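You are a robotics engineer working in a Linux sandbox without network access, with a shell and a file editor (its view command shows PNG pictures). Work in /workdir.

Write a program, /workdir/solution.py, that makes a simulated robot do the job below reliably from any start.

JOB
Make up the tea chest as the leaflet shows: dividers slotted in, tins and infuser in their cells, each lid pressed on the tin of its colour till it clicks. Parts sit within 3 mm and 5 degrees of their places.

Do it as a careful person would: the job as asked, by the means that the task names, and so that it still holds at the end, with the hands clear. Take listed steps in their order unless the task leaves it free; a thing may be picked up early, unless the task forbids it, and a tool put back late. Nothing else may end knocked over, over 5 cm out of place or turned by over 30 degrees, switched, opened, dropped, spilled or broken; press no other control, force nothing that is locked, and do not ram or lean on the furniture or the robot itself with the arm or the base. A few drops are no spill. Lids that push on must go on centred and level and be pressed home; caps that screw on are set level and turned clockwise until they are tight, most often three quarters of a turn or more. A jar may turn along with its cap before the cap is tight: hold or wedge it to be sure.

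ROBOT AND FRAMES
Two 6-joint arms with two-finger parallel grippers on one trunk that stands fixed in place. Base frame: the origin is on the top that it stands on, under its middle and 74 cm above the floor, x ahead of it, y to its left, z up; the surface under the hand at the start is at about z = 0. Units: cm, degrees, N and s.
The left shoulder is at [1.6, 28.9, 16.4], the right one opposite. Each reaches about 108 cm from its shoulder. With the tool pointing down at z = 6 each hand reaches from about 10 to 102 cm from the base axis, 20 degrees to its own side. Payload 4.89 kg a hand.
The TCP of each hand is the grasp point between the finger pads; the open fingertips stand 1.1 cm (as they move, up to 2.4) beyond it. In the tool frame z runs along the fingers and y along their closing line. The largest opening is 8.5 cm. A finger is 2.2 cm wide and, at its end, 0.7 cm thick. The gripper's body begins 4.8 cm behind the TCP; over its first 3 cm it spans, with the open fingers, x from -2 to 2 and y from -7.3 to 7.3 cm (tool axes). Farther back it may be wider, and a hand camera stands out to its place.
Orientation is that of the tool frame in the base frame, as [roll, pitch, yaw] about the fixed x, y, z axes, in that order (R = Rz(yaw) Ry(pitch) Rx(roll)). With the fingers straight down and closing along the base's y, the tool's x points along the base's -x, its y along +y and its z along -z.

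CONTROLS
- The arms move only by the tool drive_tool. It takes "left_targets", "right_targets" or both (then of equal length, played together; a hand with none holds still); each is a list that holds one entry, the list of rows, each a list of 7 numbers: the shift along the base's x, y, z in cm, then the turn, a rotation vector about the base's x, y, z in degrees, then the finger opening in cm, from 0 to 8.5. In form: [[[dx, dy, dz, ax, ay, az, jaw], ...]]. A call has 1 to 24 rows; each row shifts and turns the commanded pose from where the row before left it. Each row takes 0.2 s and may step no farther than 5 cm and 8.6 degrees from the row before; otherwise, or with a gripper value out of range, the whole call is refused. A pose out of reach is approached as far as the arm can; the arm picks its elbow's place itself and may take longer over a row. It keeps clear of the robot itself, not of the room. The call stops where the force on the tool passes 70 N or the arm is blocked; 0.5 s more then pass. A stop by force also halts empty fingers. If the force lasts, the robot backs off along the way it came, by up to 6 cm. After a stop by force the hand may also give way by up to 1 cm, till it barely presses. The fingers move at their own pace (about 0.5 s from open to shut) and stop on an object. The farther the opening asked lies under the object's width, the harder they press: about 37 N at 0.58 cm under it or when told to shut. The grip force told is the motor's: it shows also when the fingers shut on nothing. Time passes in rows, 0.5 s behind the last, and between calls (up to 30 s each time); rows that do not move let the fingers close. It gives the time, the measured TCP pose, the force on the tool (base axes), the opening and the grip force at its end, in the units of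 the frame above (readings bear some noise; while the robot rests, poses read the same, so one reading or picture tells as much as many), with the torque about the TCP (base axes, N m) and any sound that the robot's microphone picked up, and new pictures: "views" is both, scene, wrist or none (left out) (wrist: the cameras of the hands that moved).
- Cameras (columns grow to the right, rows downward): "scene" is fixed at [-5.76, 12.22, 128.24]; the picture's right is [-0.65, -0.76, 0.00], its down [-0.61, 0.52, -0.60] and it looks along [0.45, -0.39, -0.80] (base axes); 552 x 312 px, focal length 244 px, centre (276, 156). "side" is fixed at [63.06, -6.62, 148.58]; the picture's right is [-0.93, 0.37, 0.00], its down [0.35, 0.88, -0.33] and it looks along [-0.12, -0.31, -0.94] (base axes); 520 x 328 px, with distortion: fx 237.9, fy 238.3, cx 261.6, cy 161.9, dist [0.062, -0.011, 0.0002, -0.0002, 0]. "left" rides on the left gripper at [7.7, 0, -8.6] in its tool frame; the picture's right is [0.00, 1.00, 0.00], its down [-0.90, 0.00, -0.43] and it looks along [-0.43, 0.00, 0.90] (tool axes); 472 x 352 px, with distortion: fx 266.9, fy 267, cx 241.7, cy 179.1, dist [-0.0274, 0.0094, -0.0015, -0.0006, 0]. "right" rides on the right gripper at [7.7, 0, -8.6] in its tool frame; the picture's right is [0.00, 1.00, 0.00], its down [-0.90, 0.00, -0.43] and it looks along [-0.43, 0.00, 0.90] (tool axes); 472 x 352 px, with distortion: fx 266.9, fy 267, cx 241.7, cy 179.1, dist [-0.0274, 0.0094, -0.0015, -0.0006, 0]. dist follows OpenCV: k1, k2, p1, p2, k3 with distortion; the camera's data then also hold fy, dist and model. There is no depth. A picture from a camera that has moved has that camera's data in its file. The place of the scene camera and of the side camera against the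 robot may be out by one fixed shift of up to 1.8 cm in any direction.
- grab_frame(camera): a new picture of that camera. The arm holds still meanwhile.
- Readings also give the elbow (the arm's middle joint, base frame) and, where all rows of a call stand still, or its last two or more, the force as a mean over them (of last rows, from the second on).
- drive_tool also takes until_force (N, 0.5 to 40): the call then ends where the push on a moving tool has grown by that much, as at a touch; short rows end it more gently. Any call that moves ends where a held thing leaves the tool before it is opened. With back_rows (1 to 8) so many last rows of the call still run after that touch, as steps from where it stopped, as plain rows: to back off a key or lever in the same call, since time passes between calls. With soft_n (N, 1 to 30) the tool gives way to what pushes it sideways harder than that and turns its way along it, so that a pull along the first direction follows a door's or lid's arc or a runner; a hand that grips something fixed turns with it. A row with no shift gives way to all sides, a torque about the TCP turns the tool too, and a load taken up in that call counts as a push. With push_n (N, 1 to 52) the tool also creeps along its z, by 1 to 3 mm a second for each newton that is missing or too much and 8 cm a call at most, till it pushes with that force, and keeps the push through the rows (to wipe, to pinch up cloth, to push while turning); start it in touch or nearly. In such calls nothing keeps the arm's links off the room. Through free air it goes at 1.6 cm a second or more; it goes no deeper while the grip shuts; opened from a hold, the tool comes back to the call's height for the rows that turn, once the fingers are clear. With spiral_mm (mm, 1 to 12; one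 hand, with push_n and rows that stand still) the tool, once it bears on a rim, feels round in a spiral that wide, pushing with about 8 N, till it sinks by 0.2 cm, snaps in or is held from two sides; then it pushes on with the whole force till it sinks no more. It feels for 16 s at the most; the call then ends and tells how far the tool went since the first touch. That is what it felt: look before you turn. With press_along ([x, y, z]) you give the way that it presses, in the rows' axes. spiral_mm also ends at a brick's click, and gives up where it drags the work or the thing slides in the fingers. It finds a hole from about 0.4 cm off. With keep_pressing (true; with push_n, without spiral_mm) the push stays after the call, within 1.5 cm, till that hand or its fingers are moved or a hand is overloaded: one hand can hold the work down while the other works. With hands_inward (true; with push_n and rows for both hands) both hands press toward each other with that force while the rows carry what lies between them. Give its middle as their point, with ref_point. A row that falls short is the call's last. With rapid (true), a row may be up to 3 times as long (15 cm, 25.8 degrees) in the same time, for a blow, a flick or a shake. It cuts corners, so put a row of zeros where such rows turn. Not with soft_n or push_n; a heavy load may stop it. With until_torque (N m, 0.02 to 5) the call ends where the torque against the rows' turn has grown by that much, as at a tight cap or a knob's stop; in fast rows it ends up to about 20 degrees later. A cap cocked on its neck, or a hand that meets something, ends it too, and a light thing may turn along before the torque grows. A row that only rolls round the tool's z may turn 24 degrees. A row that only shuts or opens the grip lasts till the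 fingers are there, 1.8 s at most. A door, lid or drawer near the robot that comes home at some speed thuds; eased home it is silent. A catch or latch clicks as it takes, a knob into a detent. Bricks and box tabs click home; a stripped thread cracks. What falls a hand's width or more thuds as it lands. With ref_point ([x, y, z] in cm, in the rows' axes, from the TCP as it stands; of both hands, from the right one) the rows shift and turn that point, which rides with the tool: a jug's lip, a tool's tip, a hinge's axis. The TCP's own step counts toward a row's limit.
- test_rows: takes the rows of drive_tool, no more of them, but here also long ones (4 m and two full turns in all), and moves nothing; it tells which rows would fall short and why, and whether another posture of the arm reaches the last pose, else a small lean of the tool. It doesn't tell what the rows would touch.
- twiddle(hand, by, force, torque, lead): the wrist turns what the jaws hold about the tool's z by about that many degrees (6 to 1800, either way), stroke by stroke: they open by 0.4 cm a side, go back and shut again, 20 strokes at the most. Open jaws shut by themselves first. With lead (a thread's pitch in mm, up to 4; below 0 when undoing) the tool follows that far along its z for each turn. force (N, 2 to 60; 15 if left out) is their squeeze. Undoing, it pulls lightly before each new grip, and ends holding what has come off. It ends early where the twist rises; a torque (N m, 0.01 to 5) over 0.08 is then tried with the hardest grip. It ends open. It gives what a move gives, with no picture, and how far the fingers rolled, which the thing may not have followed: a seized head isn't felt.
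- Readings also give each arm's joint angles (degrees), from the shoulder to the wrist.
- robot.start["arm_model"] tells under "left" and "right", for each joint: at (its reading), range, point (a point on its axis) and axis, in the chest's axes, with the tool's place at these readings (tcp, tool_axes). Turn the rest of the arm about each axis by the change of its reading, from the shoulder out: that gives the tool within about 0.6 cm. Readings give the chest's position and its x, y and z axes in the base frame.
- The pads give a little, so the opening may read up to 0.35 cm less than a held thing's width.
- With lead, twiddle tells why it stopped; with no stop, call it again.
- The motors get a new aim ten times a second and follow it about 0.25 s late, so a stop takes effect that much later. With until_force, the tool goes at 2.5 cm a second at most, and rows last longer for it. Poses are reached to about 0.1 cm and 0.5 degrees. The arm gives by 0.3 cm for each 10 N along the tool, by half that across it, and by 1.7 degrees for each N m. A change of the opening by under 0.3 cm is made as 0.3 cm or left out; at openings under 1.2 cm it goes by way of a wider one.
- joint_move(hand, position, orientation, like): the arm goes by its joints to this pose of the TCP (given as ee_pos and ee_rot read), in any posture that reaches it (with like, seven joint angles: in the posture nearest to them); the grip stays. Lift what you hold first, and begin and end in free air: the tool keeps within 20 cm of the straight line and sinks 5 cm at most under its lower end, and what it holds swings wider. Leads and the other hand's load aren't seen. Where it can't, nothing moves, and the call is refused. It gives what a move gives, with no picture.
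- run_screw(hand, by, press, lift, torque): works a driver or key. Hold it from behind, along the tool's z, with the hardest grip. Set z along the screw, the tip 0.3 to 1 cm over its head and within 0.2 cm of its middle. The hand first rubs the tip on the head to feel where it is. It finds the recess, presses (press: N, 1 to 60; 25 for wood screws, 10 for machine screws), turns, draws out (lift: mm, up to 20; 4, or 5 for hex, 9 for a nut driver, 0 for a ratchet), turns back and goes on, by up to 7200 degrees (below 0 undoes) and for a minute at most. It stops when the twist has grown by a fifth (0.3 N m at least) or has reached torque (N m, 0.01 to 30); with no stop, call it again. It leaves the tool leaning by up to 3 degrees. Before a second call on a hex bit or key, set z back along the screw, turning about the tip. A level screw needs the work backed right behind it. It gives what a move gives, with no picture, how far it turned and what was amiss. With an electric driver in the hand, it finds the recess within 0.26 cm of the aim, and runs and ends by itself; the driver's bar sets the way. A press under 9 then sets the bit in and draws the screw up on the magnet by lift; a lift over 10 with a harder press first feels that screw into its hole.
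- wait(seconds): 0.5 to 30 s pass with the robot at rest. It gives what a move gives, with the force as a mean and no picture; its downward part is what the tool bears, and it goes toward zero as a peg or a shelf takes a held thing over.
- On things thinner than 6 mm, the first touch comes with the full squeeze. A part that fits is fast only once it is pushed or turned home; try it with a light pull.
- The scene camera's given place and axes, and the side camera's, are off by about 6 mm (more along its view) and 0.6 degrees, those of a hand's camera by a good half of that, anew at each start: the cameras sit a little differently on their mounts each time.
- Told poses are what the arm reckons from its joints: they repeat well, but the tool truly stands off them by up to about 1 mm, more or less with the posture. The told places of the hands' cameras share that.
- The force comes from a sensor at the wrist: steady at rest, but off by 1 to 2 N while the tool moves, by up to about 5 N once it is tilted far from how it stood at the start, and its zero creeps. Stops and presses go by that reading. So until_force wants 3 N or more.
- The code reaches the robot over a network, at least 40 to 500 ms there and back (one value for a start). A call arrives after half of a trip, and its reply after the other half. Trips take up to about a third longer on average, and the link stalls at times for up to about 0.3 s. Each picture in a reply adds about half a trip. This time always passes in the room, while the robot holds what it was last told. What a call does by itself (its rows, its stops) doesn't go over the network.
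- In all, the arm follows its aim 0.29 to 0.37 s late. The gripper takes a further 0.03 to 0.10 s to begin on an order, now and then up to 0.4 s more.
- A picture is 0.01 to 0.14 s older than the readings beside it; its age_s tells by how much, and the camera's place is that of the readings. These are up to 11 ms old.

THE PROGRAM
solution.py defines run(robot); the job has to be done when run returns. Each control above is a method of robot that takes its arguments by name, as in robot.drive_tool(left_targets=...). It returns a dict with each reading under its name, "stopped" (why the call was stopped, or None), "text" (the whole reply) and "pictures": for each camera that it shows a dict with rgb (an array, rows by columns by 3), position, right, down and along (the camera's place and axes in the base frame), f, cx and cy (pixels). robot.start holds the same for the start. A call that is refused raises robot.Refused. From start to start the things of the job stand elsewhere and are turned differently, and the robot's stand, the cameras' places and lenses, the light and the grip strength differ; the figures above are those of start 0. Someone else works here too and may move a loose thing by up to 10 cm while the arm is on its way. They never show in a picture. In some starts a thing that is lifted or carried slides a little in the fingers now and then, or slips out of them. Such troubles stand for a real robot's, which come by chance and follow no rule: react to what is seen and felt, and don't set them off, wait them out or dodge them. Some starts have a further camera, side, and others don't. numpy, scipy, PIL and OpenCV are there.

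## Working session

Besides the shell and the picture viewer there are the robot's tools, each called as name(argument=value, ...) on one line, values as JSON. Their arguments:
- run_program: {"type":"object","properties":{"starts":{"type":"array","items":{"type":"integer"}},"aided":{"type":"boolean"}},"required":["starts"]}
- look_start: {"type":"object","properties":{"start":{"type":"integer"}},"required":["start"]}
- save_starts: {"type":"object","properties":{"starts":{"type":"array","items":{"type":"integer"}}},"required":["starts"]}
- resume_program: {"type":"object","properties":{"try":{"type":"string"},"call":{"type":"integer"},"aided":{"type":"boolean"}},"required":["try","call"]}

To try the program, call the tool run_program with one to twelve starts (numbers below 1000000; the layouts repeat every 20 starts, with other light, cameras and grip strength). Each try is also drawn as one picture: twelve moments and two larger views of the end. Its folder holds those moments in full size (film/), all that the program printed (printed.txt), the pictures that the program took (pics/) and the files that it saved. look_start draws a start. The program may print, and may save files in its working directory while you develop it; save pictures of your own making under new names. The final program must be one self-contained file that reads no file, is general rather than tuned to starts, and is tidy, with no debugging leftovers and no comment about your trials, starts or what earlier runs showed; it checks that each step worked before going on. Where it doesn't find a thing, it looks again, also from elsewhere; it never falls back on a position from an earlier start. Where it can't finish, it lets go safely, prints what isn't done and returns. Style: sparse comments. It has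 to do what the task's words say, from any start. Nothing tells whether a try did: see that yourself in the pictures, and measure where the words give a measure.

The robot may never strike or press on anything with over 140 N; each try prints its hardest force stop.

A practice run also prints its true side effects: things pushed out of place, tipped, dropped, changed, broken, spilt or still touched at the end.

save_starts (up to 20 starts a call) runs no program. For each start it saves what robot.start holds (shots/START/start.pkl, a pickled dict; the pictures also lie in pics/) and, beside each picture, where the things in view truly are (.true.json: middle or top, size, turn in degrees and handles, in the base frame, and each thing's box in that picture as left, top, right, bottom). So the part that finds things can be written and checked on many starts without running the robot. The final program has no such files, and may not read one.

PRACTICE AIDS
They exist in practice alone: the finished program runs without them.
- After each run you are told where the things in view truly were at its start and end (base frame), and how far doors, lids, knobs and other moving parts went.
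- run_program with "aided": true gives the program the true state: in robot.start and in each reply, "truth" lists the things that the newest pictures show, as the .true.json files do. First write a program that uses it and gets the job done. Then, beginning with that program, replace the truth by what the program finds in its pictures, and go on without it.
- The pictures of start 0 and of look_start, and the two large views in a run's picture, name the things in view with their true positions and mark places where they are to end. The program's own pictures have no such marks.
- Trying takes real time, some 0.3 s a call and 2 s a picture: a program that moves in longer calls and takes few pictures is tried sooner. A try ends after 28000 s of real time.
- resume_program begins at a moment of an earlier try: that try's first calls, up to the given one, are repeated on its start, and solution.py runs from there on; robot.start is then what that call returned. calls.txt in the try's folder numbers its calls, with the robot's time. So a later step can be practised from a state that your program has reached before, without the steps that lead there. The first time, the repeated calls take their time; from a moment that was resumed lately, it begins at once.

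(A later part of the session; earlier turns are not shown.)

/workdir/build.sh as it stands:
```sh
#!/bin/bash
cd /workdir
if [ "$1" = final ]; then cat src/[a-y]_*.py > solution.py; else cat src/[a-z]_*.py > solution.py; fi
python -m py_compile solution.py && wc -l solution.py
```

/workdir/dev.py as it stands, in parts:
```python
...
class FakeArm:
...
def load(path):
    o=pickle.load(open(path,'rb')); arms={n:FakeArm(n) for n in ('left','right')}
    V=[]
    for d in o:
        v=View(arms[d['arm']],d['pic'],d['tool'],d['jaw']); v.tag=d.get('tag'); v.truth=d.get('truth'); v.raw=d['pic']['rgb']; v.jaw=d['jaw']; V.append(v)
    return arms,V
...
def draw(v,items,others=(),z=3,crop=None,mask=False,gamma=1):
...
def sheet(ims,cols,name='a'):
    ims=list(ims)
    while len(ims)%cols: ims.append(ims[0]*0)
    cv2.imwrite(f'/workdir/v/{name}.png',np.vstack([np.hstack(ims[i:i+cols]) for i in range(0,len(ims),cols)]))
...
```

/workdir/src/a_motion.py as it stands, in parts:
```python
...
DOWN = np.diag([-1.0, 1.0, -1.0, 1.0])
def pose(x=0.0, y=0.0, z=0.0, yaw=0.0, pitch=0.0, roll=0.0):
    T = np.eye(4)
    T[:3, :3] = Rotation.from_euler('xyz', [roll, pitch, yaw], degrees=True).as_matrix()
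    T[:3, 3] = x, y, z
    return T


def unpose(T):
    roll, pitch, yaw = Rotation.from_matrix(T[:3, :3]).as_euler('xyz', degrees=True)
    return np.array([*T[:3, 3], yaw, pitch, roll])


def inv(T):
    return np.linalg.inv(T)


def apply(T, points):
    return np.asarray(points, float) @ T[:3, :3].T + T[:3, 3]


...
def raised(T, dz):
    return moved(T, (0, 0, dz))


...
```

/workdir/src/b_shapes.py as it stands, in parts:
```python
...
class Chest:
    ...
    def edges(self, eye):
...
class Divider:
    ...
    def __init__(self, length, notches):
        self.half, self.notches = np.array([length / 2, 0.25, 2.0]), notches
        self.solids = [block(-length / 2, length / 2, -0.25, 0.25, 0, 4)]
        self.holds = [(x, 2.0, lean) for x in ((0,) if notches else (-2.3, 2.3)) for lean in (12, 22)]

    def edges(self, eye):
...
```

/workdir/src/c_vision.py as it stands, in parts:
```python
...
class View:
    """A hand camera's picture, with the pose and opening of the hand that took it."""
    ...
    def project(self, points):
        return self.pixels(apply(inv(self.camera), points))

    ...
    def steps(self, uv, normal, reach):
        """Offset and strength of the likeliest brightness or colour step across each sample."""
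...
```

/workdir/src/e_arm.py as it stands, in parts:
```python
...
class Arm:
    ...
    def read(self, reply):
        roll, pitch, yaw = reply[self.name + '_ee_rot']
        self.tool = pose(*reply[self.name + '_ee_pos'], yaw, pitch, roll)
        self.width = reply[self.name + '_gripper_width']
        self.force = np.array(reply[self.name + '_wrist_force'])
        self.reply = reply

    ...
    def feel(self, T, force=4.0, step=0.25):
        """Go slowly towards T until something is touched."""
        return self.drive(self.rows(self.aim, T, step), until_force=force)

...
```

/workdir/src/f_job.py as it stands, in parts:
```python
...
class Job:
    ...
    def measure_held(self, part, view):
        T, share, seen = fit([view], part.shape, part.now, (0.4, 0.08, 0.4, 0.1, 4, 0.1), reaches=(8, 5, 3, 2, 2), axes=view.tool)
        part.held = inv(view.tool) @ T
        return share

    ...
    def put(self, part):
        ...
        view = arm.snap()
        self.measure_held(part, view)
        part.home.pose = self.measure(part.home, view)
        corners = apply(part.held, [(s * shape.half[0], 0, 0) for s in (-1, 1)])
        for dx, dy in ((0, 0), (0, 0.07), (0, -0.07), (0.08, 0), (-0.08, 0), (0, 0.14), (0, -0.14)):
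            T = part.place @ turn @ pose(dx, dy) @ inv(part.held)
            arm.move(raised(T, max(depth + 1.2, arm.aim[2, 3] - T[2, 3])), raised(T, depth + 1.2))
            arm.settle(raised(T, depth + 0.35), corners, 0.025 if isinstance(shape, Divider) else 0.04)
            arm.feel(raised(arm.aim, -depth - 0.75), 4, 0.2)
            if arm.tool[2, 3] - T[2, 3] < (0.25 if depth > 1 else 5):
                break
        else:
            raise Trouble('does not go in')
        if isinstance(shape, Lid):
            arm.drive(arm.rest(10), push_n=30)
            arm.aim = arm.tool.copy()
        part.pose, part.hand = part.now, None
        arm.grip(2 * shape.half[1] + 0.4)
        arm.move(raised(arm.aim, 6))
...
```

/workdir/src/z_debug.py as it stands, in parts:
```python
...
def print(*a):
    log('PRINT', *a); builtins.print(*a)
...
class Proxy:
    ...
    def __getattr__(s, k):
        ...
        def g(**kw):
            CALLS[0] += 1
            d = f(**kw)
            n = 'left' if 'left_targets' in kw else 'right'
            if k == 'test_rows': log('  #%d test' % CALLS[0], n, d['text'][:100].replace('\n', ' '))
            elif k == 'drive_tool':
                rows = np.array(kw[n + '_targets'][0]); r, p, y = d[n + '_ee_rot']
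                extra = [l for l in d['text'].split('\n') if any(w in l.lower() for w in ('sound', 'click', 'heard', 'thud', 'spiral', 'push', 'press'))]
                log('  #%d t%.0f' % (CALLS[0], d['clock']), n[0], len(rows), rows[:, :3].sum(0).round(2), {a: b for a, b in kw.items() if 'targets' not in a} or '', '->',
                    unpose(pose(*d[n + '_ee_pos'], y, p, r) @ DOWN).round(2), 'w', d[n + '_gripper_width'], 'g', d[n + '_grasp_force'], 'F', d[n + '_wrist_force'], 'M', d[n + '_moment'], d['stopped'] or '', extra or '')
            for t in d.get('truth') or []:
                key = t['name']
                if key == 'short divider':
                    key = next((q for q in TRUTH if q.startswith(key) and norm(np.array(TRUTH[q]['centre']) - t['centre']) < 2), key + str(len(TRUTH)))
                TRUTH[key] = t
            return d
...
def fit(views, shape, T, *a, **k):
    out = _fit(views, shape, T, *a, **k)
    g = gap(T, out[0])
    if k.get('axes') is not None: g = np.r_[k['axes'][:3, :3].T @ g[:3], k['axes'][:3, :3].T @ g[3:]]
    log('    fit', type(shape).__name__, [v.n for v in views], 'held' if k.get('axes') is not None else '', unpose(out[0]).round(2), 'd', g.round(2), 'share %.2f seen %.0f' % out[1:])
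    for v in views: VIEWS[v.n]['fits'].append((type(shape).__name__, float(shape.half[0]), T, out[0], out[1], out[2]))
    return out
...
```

```bash
cd /workdir; sed -n '/PICK/,$p' runs/007_start0/log.txt | cut -c1-260
```

```text
PICK long divider
  #42 test right every row is in reach
  #43 t128 r 24 [  1.92 -14.99  -3.99]  -> [ 41.36 -24.73  14.92  27.7    5.9   -0.  ] w 2.99 g 0.1 F [-0.6, 1.1, 0.3] M [-0.17, -0.06, 0.01]  
  #44 t133 r 24 [  1.98 -15.45  -4.11]  -> [  43.34  -40.12   10.86 -104.8    11.8    -0.2 ] w 2.99 g 0.0 F [-0.4, 1.5, 0.5] M [-0.21, -0.05, -0.02]  
  #45 t134 r 2 [ 0.03 -0.2  -0.05]  -> [  43.31  -40.37   10.81 -106.3    12.3     0.1 ] w 2.99 g 0.1 F [-1.2, 2.0, 0.7] M [-0.29, -0.15, -0.04]  
  #46 t136 r 2 [0. 0. 0.] {'views': 'wrist'} -> [  43.32  -40.37   10.81 -106.2    12.3     0.1 ] w 2.99 g 0.0 F [-1.1, 2.0, 0.6] M [-0.3, -0.14, -0.04]  
  view 16
    fit Divider [16]  [  43.62  -39.58    0.8  -106.44    0.      0.  ] d [ 0.02  0.12 -0.    0.    0.   -0.44] share 0.90 seen 183
  #47 t138 r 5 [ 0.02  0.12 -2.5 ]  -> [  43.3   -40.24    8.28 -106.7    12.3     0.1 ] w 1.92 g 0.0 F [-0.2, 0.7, 0.6] M [-0.11, -0.03, 0.01]  
  #48 t140 r 6 [ 0.  0. -3.] {'until_force': 6} -> [  43.32  -40.24    5.25 -106.7    12.3     0.1 ] w 1.92 g 0.0 F [-0.2, 1.0, 0.2] M [-0.14, -0.03, 0.0]  
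  #49 t141 r 3 [0. 0. 0.]  -> [  43.33  -40.24    5.25 -106.6    12.3     0.1 ] w 0.48 g 34.8 F [0.6, 0.8, 0.3] M [-0.16, -0.06, 0.07]  
  #50 t143 r 2 [0. 0. 0.] {'views': 'wrist'} -> [  43.33  -40.24    5.25 -106.6    12.3     0.1 ] w 0.48 g 34.0 F [0.5, 0.6, 0.4] M [-0.12, -0.07, 0.07]  
  view 17
    fit Divider [17] held [  43.56  -39.52    0.8  -106.43   -0.72    0.  ] d [ 0.04 -0.07  0.01  0.   -0.72 -0.02] share 0.85 seen 75
  #51 t144 r 4 [0.  0.  1.6] {'until_force': 12} -> [  43.34  -40.26    6.85 -106.7    12.2     0.1 ] w 0.48 g 34.4 F [-0.1, 0.9, 0.2] M [-0.15, -0.02, -0.01]  
PUT long divider
  #52 t150 r 24 [-6.07 30.25  4.46]  -> [37.25 -9.98 11.33 -5.6  13.2   0.1 ] w 0.48 g 34.5 F [-0.1, 0.2, 0.1] M [-0.03, -0.02, 0.01]  
  #53 t152 r 7 [-0.34  1.68 -0.81]  -> [36.89 -8.3  10.57 -0.1  13.2   0.2 ] w 0.48 g 33.9 F [0.0, 0.2, 0.6] M [-0.03, 0.0, 0.02]  
  #54 t154 r 2 [0. 0. 0.] {'views': 'wrist'} -> [36.89 -8.31 10.57 -0.1  13.2   0.2 ] w 0.48 g 34.0 F [0.2, 0.5, 0.5] M [-0.07, 0.02, 0.03]  
  view 18
    fit Divider [18] held [36.31 -8.27  6.25  0.04 -3.26  0.09] d [-0.22  0.01 -0.17  0.   -3.44 -0.  ] share 0.85 seen 78
    fit Chest [18]  [36.25 -8.11 -0.06  0.38  0.    0.  ] d [-0.01 -0.01 -0.02  0.    0.    0.  ] share 0.93 seen 280
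  #55 t156 r 9 [-0.   -0.02 -0.18]  -> [36.93 -8.28 10.46 -0.2  16.4   0.1 ] w 0.48 g 34.0 F [0.2, 1.1, 0.8] M [-0.16, 0.01, 0.07]  
  #56 t158 r 6 [ 0.    0.   -0.85]  -> [36.89 -8.31  9.53  0.1  16.4   0.1 ] w 0.48 g 34.4 F [-0.1, 1.4, 0.3] M [-0.2, -0.02, 0.06]  
  #57 t160 r 6 [ 0.14  0.13 -0.12]  -> [36.97 -8.19  9.57  0.   16.    0.  ] w 0.48 g 34.1 F [-3.8, 0.8, 5.5] M [-0.15, -0.3, 0.04]  
  #58 t162 r 6 [ 0.05  0.04 -0.15]  -> [37.07 -8.11  9.21 -0.   16.5  -0.  ] w 0.48 g 33.9 F [-0.7, 0.6, 0.3] M [-0.07, -0.11, 0.05]  
  #59 t164 r 6 [ 0.   -0.02  0.13]  -> [37.1  -8.18  9.58  0.3  15.8  -0.  ] w 0.48 g 33.7 F [-0.3, 1.4, 4.3] M [-0.1, -0.4, 0.1]  
  #60 t166 r 6 [-0.06  0.04 -0.16]  -> [36.94 -8.12  9.46  0.2  15.9  -0.1 ] w 0.48 g 34.2 F [-4.2, 0.6, 5.1] M [-0.1, -0.4, 0.04]  
  #61 t168 r 6 [ 0.07 -0.01 -0.06]  -> [37.07 -8.11  9.33  0.1  15.8   0.2 ] w 0.48 g 34.7 F [-2.1, 0.9, 5.2] M [-0.17, -0.38, 0.06]  
  #62 t170 r 6 [-0.04 -0.03  0.04]  -> [37.05 -8.16  9.35  0.2  16.    0.  ] w 0.48 g 34.3 F [-1.6, 0.5, 4.3] M [-0.14, -0.32, 0.03]  
    settled in 7 miss [[-0.012, 0.026, 0.104], [-0.012, 0.022, -0.044]] [ 0.09  0.46 -0.01]
  #63 t174 r 24 [ 0.    0.   -4.75] {'until_force': 4} -> [37.05 -8.16  7.3   0.2  15.9   0.1 ] w 0.48 g 33.6 F [0.7, 0.5, 0.4] M [-0.08, -0.1, 0.05] stopped in row 13 (right hand): the force on the tool changed by as much as was asked; the commanded pose now 
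  #64 t176 r 5 [0.02 0.09 2.92]  -> [37.09 -8.12 10.26  0.2  17.2   0.  ] w 0.48 g 34.0 F [-1.0, 0.7, -0.6] M [-0.12, -0.11, 0.04]  
  #65 t178 r 6 [ 0.    0.   -0.85]  -> [37.05 -8.12  9.41  0.2  17.2   0.  ] w 0.48 g 33.8 F [-0.4, 1.0, 0.6] M [-0.15, -0.07, 0.07]  
  #66 t180 r 6 [ 0.06  0.04 -0.04]  -> [37.13 -8.05  9.4   0.1  17.1   0.  ] w 0.48 g 33.9 F [-0.4, 1.1, 0.1] M [-0.15, -0.05, 0.07]  
  #67 t182 r 6 [-0.01 -0.01 -0.03]  -> [37.12 -8.06  9.33  0.5  17.1   0.  ] w 0.48 g 34.3 F [-0.2, 1.1, 0.5] M [-0.15, -0.05, 0.09]  
  #68 t184 r 6 [-0.   -0.    0.03]  -> [37.13 -8.05  9.42  0.2  17.1   0.1 ] w 0.48 g 34.1 F [-0.3, 1.0, 0.0] M [-0.15, -0.04, 0.06]  
    settled in 4 miss [[-0.011, -0.025, -0.158], [-0.01, -0.021, 0.047]] [ 0.   -0.64  0.01]
  #69 t186 r 24 [ 0.    0.   -4.75] {'until_force': 4} -> [37.19 -8.05  8.45  0.2  17.1   0.  ] w 0.48 g 34.1 F [-0.6, 1.0, 0.4] M [-0.14, -0.09, 0.07] stopped in row 7 (right hand): the force on the tool changed by as much as was asked; the commanded pose now
  #70 t188 r 5 [-0.12 -0.16  1.77]  -> [36.98 -8.23 10.21  0.2  16.4   0.1 ] w 0.48 g 33.9 F [-0.5, 1.2, 0.2] M [-0.17, -0.07, 0.06]  
  #71 t190 r 6 [ 0.    0.   -0.85]  -> [36.98 -8.21  9.37  0.   16.4   0.1 ] w 0.48 g 33.6 F [-0.8, 1.3, 1.4] M [-0.18, -0.17, 0.08]  
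  #72 t192 r 6 [ 0.07 -0.01  0.  ]  -> [37.07 -8.24  9.39  0.4  16.3   0.2 ] w 0.48 g 34.0 F [-0.6, 1.0, 0.9] M [-0.15, -0.12, 0.07]  
  #73 t194 r 6 [-0.01  0.02 -0.01]  -> [37.06 -8.2   9.38  0.1  16.1   0.2 ] w 0.48 g 34.3 F [-0.7, 1.1, 1.0] M [-0.16, -0.14, 0.07]  
  #74 t196 r 6 [-0.01 -0.02 -0.  ]  -> [37.07 -8.23  9.35  0.1  16.6   0.2 ] w 0.48 g 34.4 F [-0.7, 1.1, 0.1] M [-0.15, -0.09, 0.06]  
    settled in 4 miss [[0.013, -0.015, -0.001], [0.013, 0.03, 0.044]] [-0.1  -0.14  0.14]
  #75 t198 r 24 [ 0.    0.   -4.75] {'until_force': 4} -> [37.13 -8.23  8.36  0.1  16.6   0.2 ] w 0.48 g 33.6 F [0.0, 0.9, 0.7] M [-0.14, -0.02, 0.06] stopped in row 8 (right hand): the force on the tool changed by as much as was asked; the commanded pose now 
  #76 t200 r 5 [0.02 0.09 1.86]  -> [37.01 -8.14 10.25  0.1  16.6   0.2 ] w 0.48 g 33.9 F [-0.4, 0.9, -0.2] M [-0.15, -0.06, 0.05]  
  #77 t202 r 6 [ 0.    0.   -0.85]  -> [37.09 -8.1   9.36  0.3  16.3  -0.1 ] w 0.48 g 34.0 F [-0.4, 0.9, 0.5] M [-0.15, -0.07, 0.06]  
  #78 t204 r 6 [ 0.04 -0.02  0.01]  -> [37.13 -8.19  9.4   0.3  16.2  -0.1 ] w 0.48 g 34.0 F [-0.6, 0.7, 0.6] M [-0.1, -0.1, 0.06]  
  #79 t206 r 6 [ 0.    0.05 -0.02]  -> [37.15 -8.13  9.39  0.3  16.4   0.2 ] w 0.48 g 34.2 F [-1.2, 0.9, 0.5] M [-0.12, -0.18, 0.07]  
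    settled in 3 miss [[-0.002, -0.01, -0.006], [-0.002, -0.029, -0.025]] [-0.1   0.06 -0.06]
  #80 t209 r 24 [ 0.    0.   -4.75] {'until_force': 4} -> [37.13 -8.12  7.28  0.3  16.4   0.2 ] w 0.48 g 34.4 F [-1.0, 0.8, 0.1] M [-0.11, -0.15, 0.05] stopped in row 12 (right hand): the force on the tool changed by as much as was asked; the commanded pose no
  #81 t211 r 5 [-0.14 -0.02  2.94]  -> [36.97 -8.17 10.25  0.3  16.4   0.2 ] w 0.48 g 34.6 F [-0.7, 0.5, -0.1] M [-0.07, -0.09, 0.04]  
  #82 t213 r 6 [ 0.    0.   -0.85]  -> [36.96 -8.15  9.34  0.2  16.4   0.2 ] w 0.48 g 34.1 F [0.0, 0.2, 0.3] M [-0.05, -0.02, 0.03]  
  #83 t215 r 6 [ 0.02 -0.    0.03]  -> [36.98 -8.16  9.42  0.2  16.3   0.3 ] w 0.48 g 34.0 F [-0.2, -0.1, 0.4] M [0.01, -0.05, 0.02]  
    settled in 2 miss [[0.0, -0.01, -0.018], [0.0, 0.012, -0.07]] [-0.19  0.16  0.07]
  #84 t218 r 24 [ 0.    0.   -4.75] {'until_force': 4} -> [37.02 -8.16  7.2   0.2  16.3   0.3 ] w 0.48 g 33.8 F [-1.1, 0.9, 0.9] M [-0.14, -0.18, 0.06] stopped in row 13 (right hand): the force on the tool changed by as much as was asked; the commanded pose no
  #85 t220 r 6 [0.05 0.16 3.02]  -> [37.04 -7.96 10.26  0.1  16.6  -0.1 ] w 0.48 g 34.1 F [-0.7, 0.9, 0.1] M [-0.13, -0.09, 0.04]  
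  #86 t222 r 6 [ 0.    0.   -0.85]  -> [37.08 -8.    9.44  0.1  16.6  -0.1 ] w 0.48 g 33.6 F [-1.2, 0.5, 0.9] M [-0.08, -0.19, 0.04]  
    settled in 1 miss [[0.002, 0.001, -0.091], [0.002, 0.019, -0.046]] [ 0.19 -0.14  0.06]
  #87 t225 r 24 [ 0.    0.   -4.75] {'until_force': 4} -> [37.09 -8.01  8.35  0.1  16.5  -0.1 ] w 0.48 g 34.2 F [0.4, 1.5, 0.2] M [-0.18, -0.14, 0.05] stopped in row 8 (right hand): the force on the tool changed by as much as was asked; the commanded pose now 
  #88 t227 r 5 [-0.02 -0.27  1.87]  -> [36.97 -8.22 10.23  0.1  16.7  -0.1 ] w 0.48 g 33.5 F [-1.1, 0.7, 0.0] M [-0.1, -0.14, 0.04]  
  #89 t229 r 6 [ 0.    0.   -0.85]  -> [37.06 -8.24  9.38  0.   16.6  -0.1 ] w 0.48 g 34.0 F [-1.1, 0.5, 0.9] M [-0.07, -0.2, 0.05]  
  #90 t231 r 6 [ 0.02 -0.02 -0.01]  -> [37.08 -8.21  9.4   0.4  16.6  -0.1 ] w 0.48 g 34.2 F [-0.7, 0.8, 1.0] M [-0.11, -0.13, 0.07]  
  #91 t233 r 6 [ 0.   -0.04 -0.02]  -> [37.08 -8.32  9.4   0.2  16.5  -0.1 ] w 0.48 g 34.4 F [-0.7, 1.0, 0.5] M [-0.15, -0.1, 0.07]  
  #92 t235 r 6 [-0.    0.04 -0.02]  -> [37.09 -8.29  9.41  0.2  16.4  -0.1 ] w 0.48 g 33.8 F [-0.3, 0.9, 0.4] M [-0.12, -0.05, 0.06]  
    settled in 4 miss [[-0.021, 0.029, -0.026], [-0.021, 0.015, -0.045]] [ 0.19  0.06 -0.04]
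  #93 t237 r 24 [ 0.    0.   -4.75] {'until_force': 4} -> [37.08 -8.25  8.18  0.2  16.4  -0.1 ] w 0.48 g 34.3 F [-0.2, 0.3, 0.6] M [-0.05, -0.03, 0.03] stopped in row 9 (right hand): the force on the tool changed by as much as was asked; the commanded pose now
Traceback (most recent call last):
  File "solution.py", line 766, in run
    JOB[0].run()
    ~~~~~~~~~~^^
  File "solution.py", line 682, in run
    self.put(part)
    ~~~~~~~~^^^^^^
  File "solution.py", line 744, in g
    return f(s, *a, **k)
  File "solution.py", line 643, in put
    raise Trouble('does not go in')
<run_path>.Trouble: does not go in
```

```bash
cd /workdir; cat >> dev.py <<'E'
def mk(name,half):
    return {'Chest':Chest,'Tin':Tin,'Lid':Lid,'Infuser':Infuser}[name]() if name!='Divider' else Divider(2*half,(-3.05,3.05) if half>8 else ())
def loadrun(d):
    o=pickle.load(open(f'/workdir/runs/{d}/views.pkl','rb')); V=[]
    for x in o:
        a=FakeArm(x['arm']); a.mount=x['mount']; v=View(a,x['pic'],x['tool'],x['jaw']); v.raw=x['pic']['rgb']; v.truth=x['truth']; v.fits=x['fits']; v.world=x['world']; v.n=len(V); V.append(v)
    return V
def show(V,idx,z=2,cols=2,fits=True,name='a',gamma=.85):
    ims=[]
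    for i in idx:
        v=V[i]; im=draw(v,[(mk(f[0],f[1]),f[3]) for f in v.fits] if fits else [],z=z,gamma=gamma)
        cv2.putText(im,str(i),(5,25),0,.8,(255,255,255),2); ims.append(im)
    sheet(ims,cols,name)
E
cat > show.py <<'E'
from dev import *
a=sys.argv; V=loadrun(a[1]); idx=[int(x) for x in a[2].split(',')]
show(V,idx,z=float(a[3]) if len(a)>3 else 2,cols=int(a[4]) if len(a)>4 else 2,fits=len(a)<6)
E
python show.py 007_start0 16,17,18 2 2; python - <<'E'
import pickle
o=pickle.load(open('/workdir/runs/007_start0/views.pkl','rb'))
for i in (16,17,18): print([t for t in o[i]['truth'] if 'long' in t['name']])
E
```

```text
[{'name': 'long divider', 'centre': [43.6, -39.7, 2.8], 'size': [18.4, 0.5, 4.0], 'yaw': -106.0, 'tilt': 0, 'foot_top_z': [0.8, 4.8]}]
[{'name': 'long divider', 'centre': [43.6, -39.6, 2.8], 'size': [18.4, 0.5, 4.0], 'yaw': -107.0, 'tilt': 0, 'foot_top_z': [0.8, 4.8]}]
[{'name': 'long divider', 'centre': [36.2, -8.3, 8.2], 'size': [18.4, 0.5, 4.0], 'yaw': 0.0, 'tilt': 1, 'foot_top_z': [6.0, 10.3]}]
```

View /workdir/v/a.png

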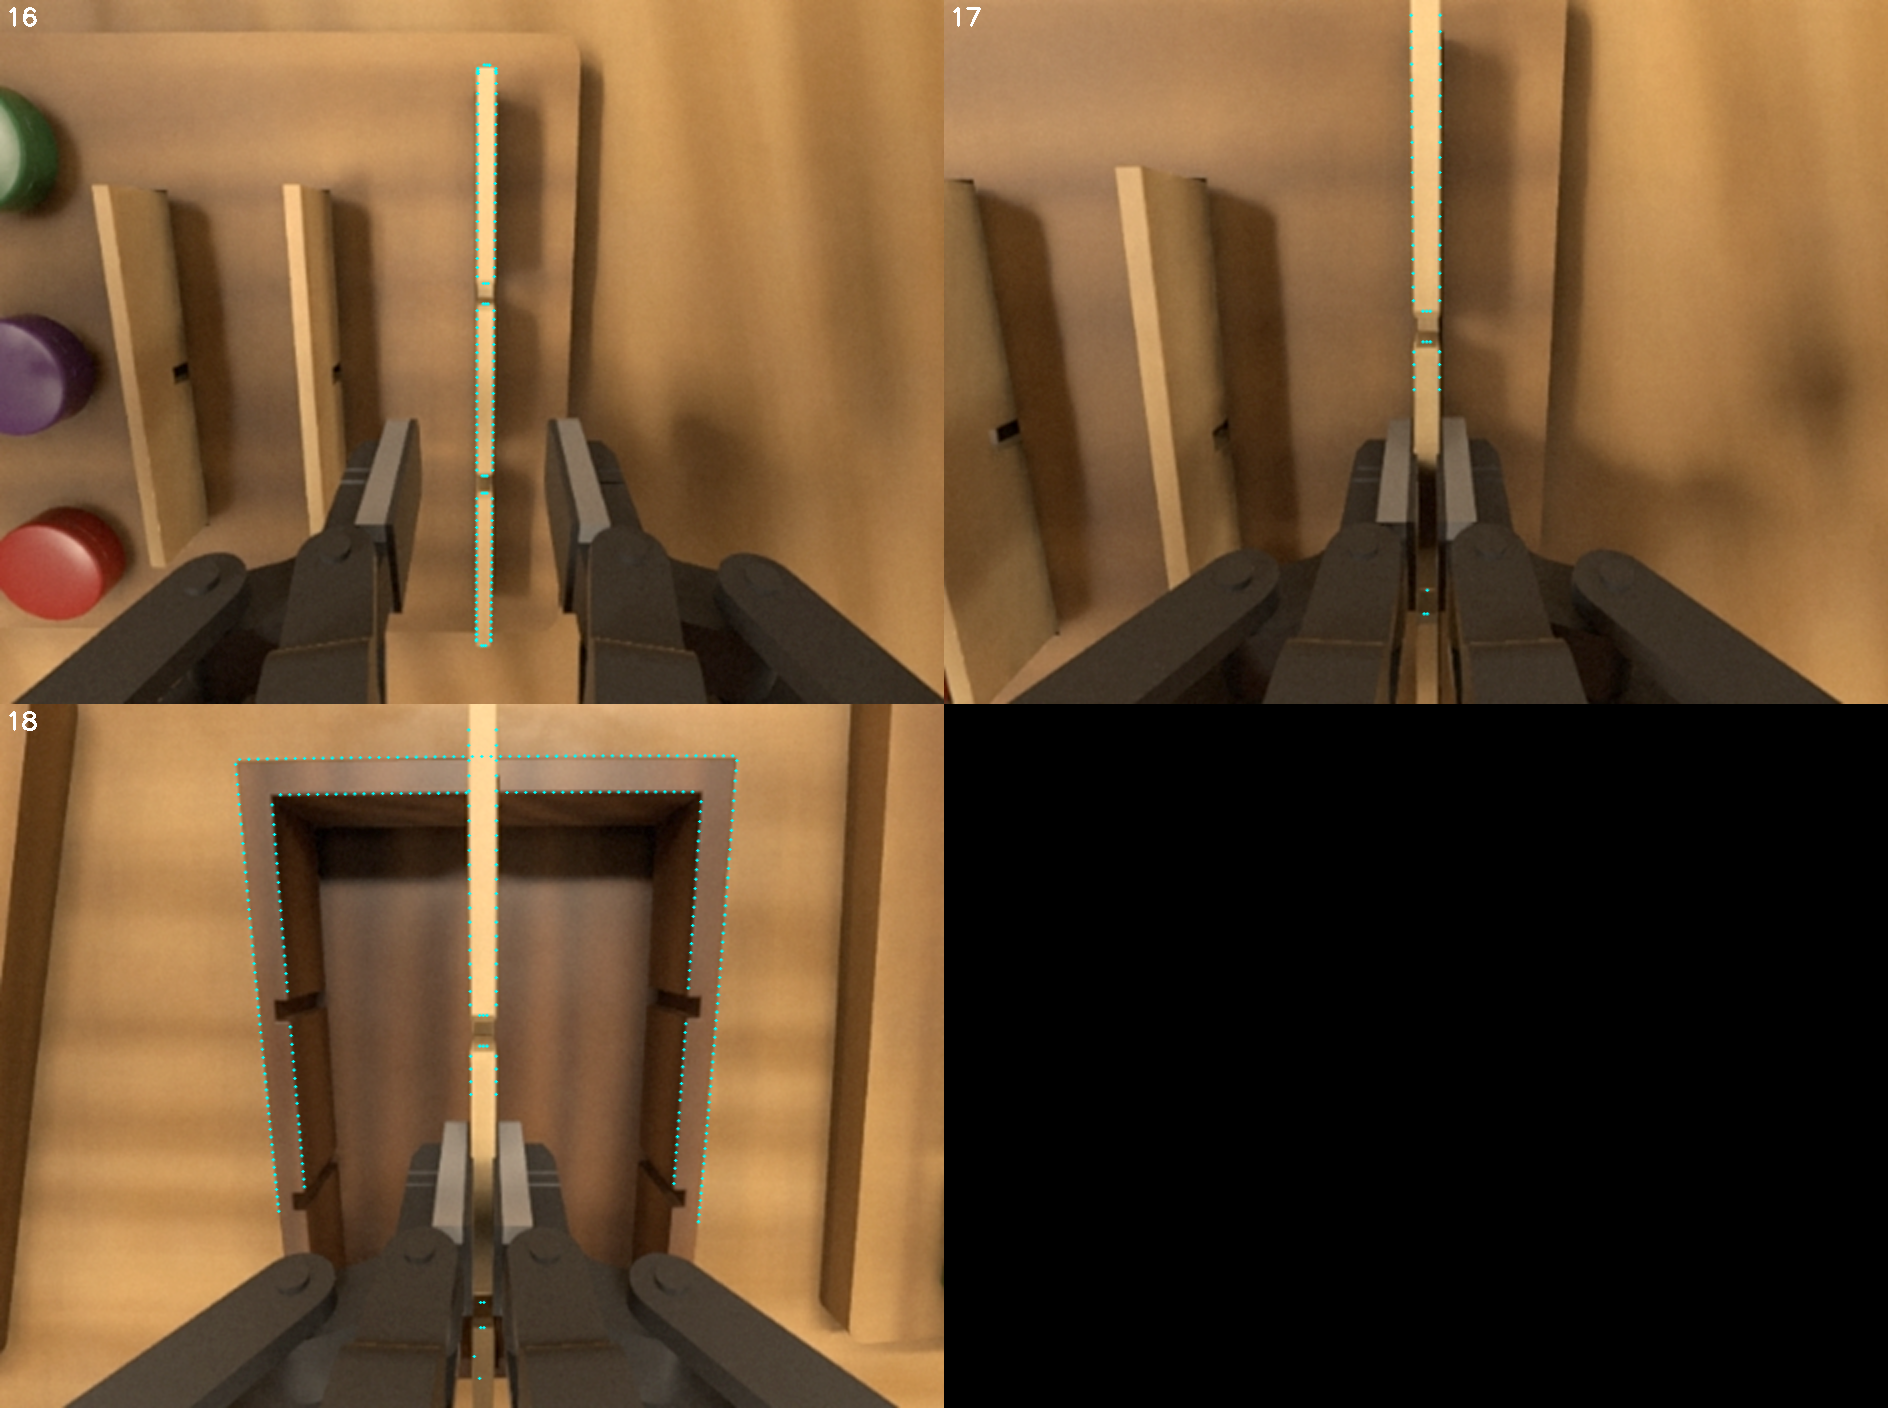

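```bash
cd /workdir; cat > t5.py <<'E'
from dev import *
V=loadrun('007_start0')
sh=Divider(18.4,(-3.05,3.05))
for g in (1,1.5,2.2,3):
    out=[]
    for i in (16,17,18):
        v=V[i]; lin=(v.raw/255.)**g
        v.rgb=cv2.GaussianBlur((lin*255/g/0.55**(g-1)).astype(np.float32),(0,0),0.7)
        T=V[16].fits[0][3] if i==16 else v.tool@inv(V[17].tool)@V[16].fits[0][3]
        T=fit([v],sh,T,(.2,.1,0,0,0,.1),axes=T)[0]
        P,uv,n,w=v.edges(sh,T,()); off,st=v.steps(uv,n,2)
        m=(np.abs(np.abs(P[:,1])-.25)<.01)&(P[:,2]>3.99)
        c=v.project(apply(T,P*[1,0,1])); sg=np.sign(((uv-c)*n).sum(1))
        out.append(np.median((off*sg)[m]))
    zs=[]
    for v in V[6:16]:
        lin=(v.raw/255.)**g; v.rgb=cv2.GaussianBlur((lin*255/g/0.55**(g-1)).astype(np.float32),(0,0),0.7)
        T,s,k=fit([v],Chest(),v.fits[-1][3],(1,1,1,0,0,5),reaches=(2,2)); zs.append((T[2,3],s))
    print(g,np.round(out,2),np.mean(zs,0),np.std(zs,0))
E
python t5.py
```

```text
1 [-0.02 -0.05 -0.28] [0.235 0.853] [0.096 0.035]
1.5 [-0.21 -0.13 -0.33] [0.259 0.818] [0.089 0.051]
2.2 [-0.33 -0.24 -0.44] [0.285 0.759] [0.081 0.078]
3 [-0.38 -0.43 -0.55] [0.308 0.689] [0.079 0.109]
```

```bash
cd /workdir; python - <<'E'
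s=open('src/f_job.py').read()
s=s.replace("(0.4, 0.08, 0.4, 0.1, 4, 0.1), reaches=(8, 5, 3, 2, 2), axes=view.tool)","(0.3, 0.1, 0, 0, 0, 0.2), reaches=(5, 3, 2, 2), axes=part.now @ pose(yaw=unpose(inv(part.now) @ view.tool @ DOWN)[3]))")
s=s.replace("""            arm.feel(raised(arm.aim, -depth - 0.75), 4, 0.2)
            if arm.tool[2, 3] - T[2, 3] < (0.25 if depth > 1 else 5):
""","""            if not arm.feel(raised(arm.aim, -1.2), 4, 0.2) or arm.tool[2, 3] - T[2, 3] < depth - 0.4:
                arm.feel(raised(arm.aim, T[2, 3] - arm.tool[2, 3] - 0.4), 12, 0.25)
            if arm.tool[2, 3] - T[2, 3] < (0.25 if depth > 1 else 5):
""")
open('src/f_job.py','w').write(s)
s=open('src/b_shapes.py').read()
s=s.replace("[(x, 2.0, lean) for x in ((0,) if notches else (-2.3, 2.3)) for lean in (12, 22)]","[(0, 2.0, 19)] if notches else [(-2.3, 1.9, lean) for lean in (0, 12, 22)]")
open('src/b_shapes.py','w').write(s)
s=open('src/z_debug.py').read()
s=s.replace("d['stopped'] or '', extra","(d['stopped'] or '')[11:75], extra")
open('src/z_debug.py','w').write(s)
E
./build.sh
```

```text
772 solution.py
```

run_program(starts=[0], aided=true)

```text
start 0: the program ran to its end; ended at 377 s after 150 calls; force stops 0; side effects: none; picture: runs/008_start0/film.png
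truly, at the start (base frame, cm): wooden tea chest middle [36.3, -8.1, 2.4], turned 0.0 degrees; long divider middle [43.6, -39.7, 2.8], turned -106.0 degrees; short divider middle [33.1, -36.6, 2.8], turned -106.0 degrees; short divider middle [38.3, -38.1, 2.8], turned -106.0 degrees; red tea tin middle [23.9, 10.6, 5.8], turned -85.0 degrees; blue tea tin middle [32.0, 21.3, 5.8], turned -85.0 degrees; green tea tin middle [41.8, 12.1, 5.8], turned -85.0 degrees; yellow tea tin middle [32.8, 11.3, 5.8], turned -85.0 degrees; purple tea tin middle [23.0, 20.6, 5.8], turned -85.0 degrees; tea infuser middle [41.0, 22.1, 5.5], turned -85.0 degrees; red tin lid middle [26.0, -42.3, 2.8], turned -106.0 degrees; blue tin lid middle [23.4, -29.7, 2.8], turned -106.0 degrees; green tin lid middle [30.2, -27.9, 2.8], turned -106.0 degrees; yellow tin lid middle [21.3, -37.0, 2.8], turned -106.0 degrees; purple tin lid middle [28.1, -35.1, 2.8], turned -106.0 degrees; tea chest leaflet middle [64.6, -1.5, 13.3], turned -92.0 degrees
truly, at the end (base frame, cm): wooden tea chest middle [36.3, -8.1, 2.4], turned 0.0 degrees; long divider middle [36.3, -8.1, 2.8], turned 0.0 degrees; short divider middle [39.4, -8.1, 2.8], turned 90.0 degrees; short divider middle [33.3, -8.1, 2.8], turned 90.0 degrees; red tea tin middle [30.2, -5.1, 4.6], turned -180.0 degrees; blue tea tin middle [36.3, -5.1, 4.6], turned -90.0 degrees; green tea tin middle [41.5, 15.7, 5.8], turned -85.0 degrees; yellow tea tin middle [32.8, 11.3, 5.8], turned -85.0 degrees; purple tea tin middle [23.0, 20.6, 5.8], turned -85.0 degrees; tea infuser middle [41.0, 22.1, 5.5], turned -85.0 degrees; red tin lid middle [26.0, -42.3, 2.8], turned -106.0 degrees; blue tin lid middle [23.4, -29.7, 2.8], turned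 -106.0 degrees; green tin lid middle [30.2, -27.9, 2.8], turned -106.0 degrees; yellow tin lid middle [21.3, -37.0, 2.8], turned -106.0 degrees; purple tin lid middle [28.1, -35.1, 2.8], turned -106.0 degrees; tea tin board middle [32.4, 16.3, 1.0], turned -85.0 degrees
Traceback (most recent call last):
  File "solution.py", line 767, in run
    JOB[0].run()
    ~~~~~~~~~~^^
  File "solution.py", line 682, in run
    self.pick(part)
    ~~~~~~~~~^^^^^^
  File "solution.py", line 745, in g
    return f(s, *a, **k)
  File "solution.py", line 607, in pick
    raise Trouble('not where it was')
<run_path>.Trouble: not where it was
```

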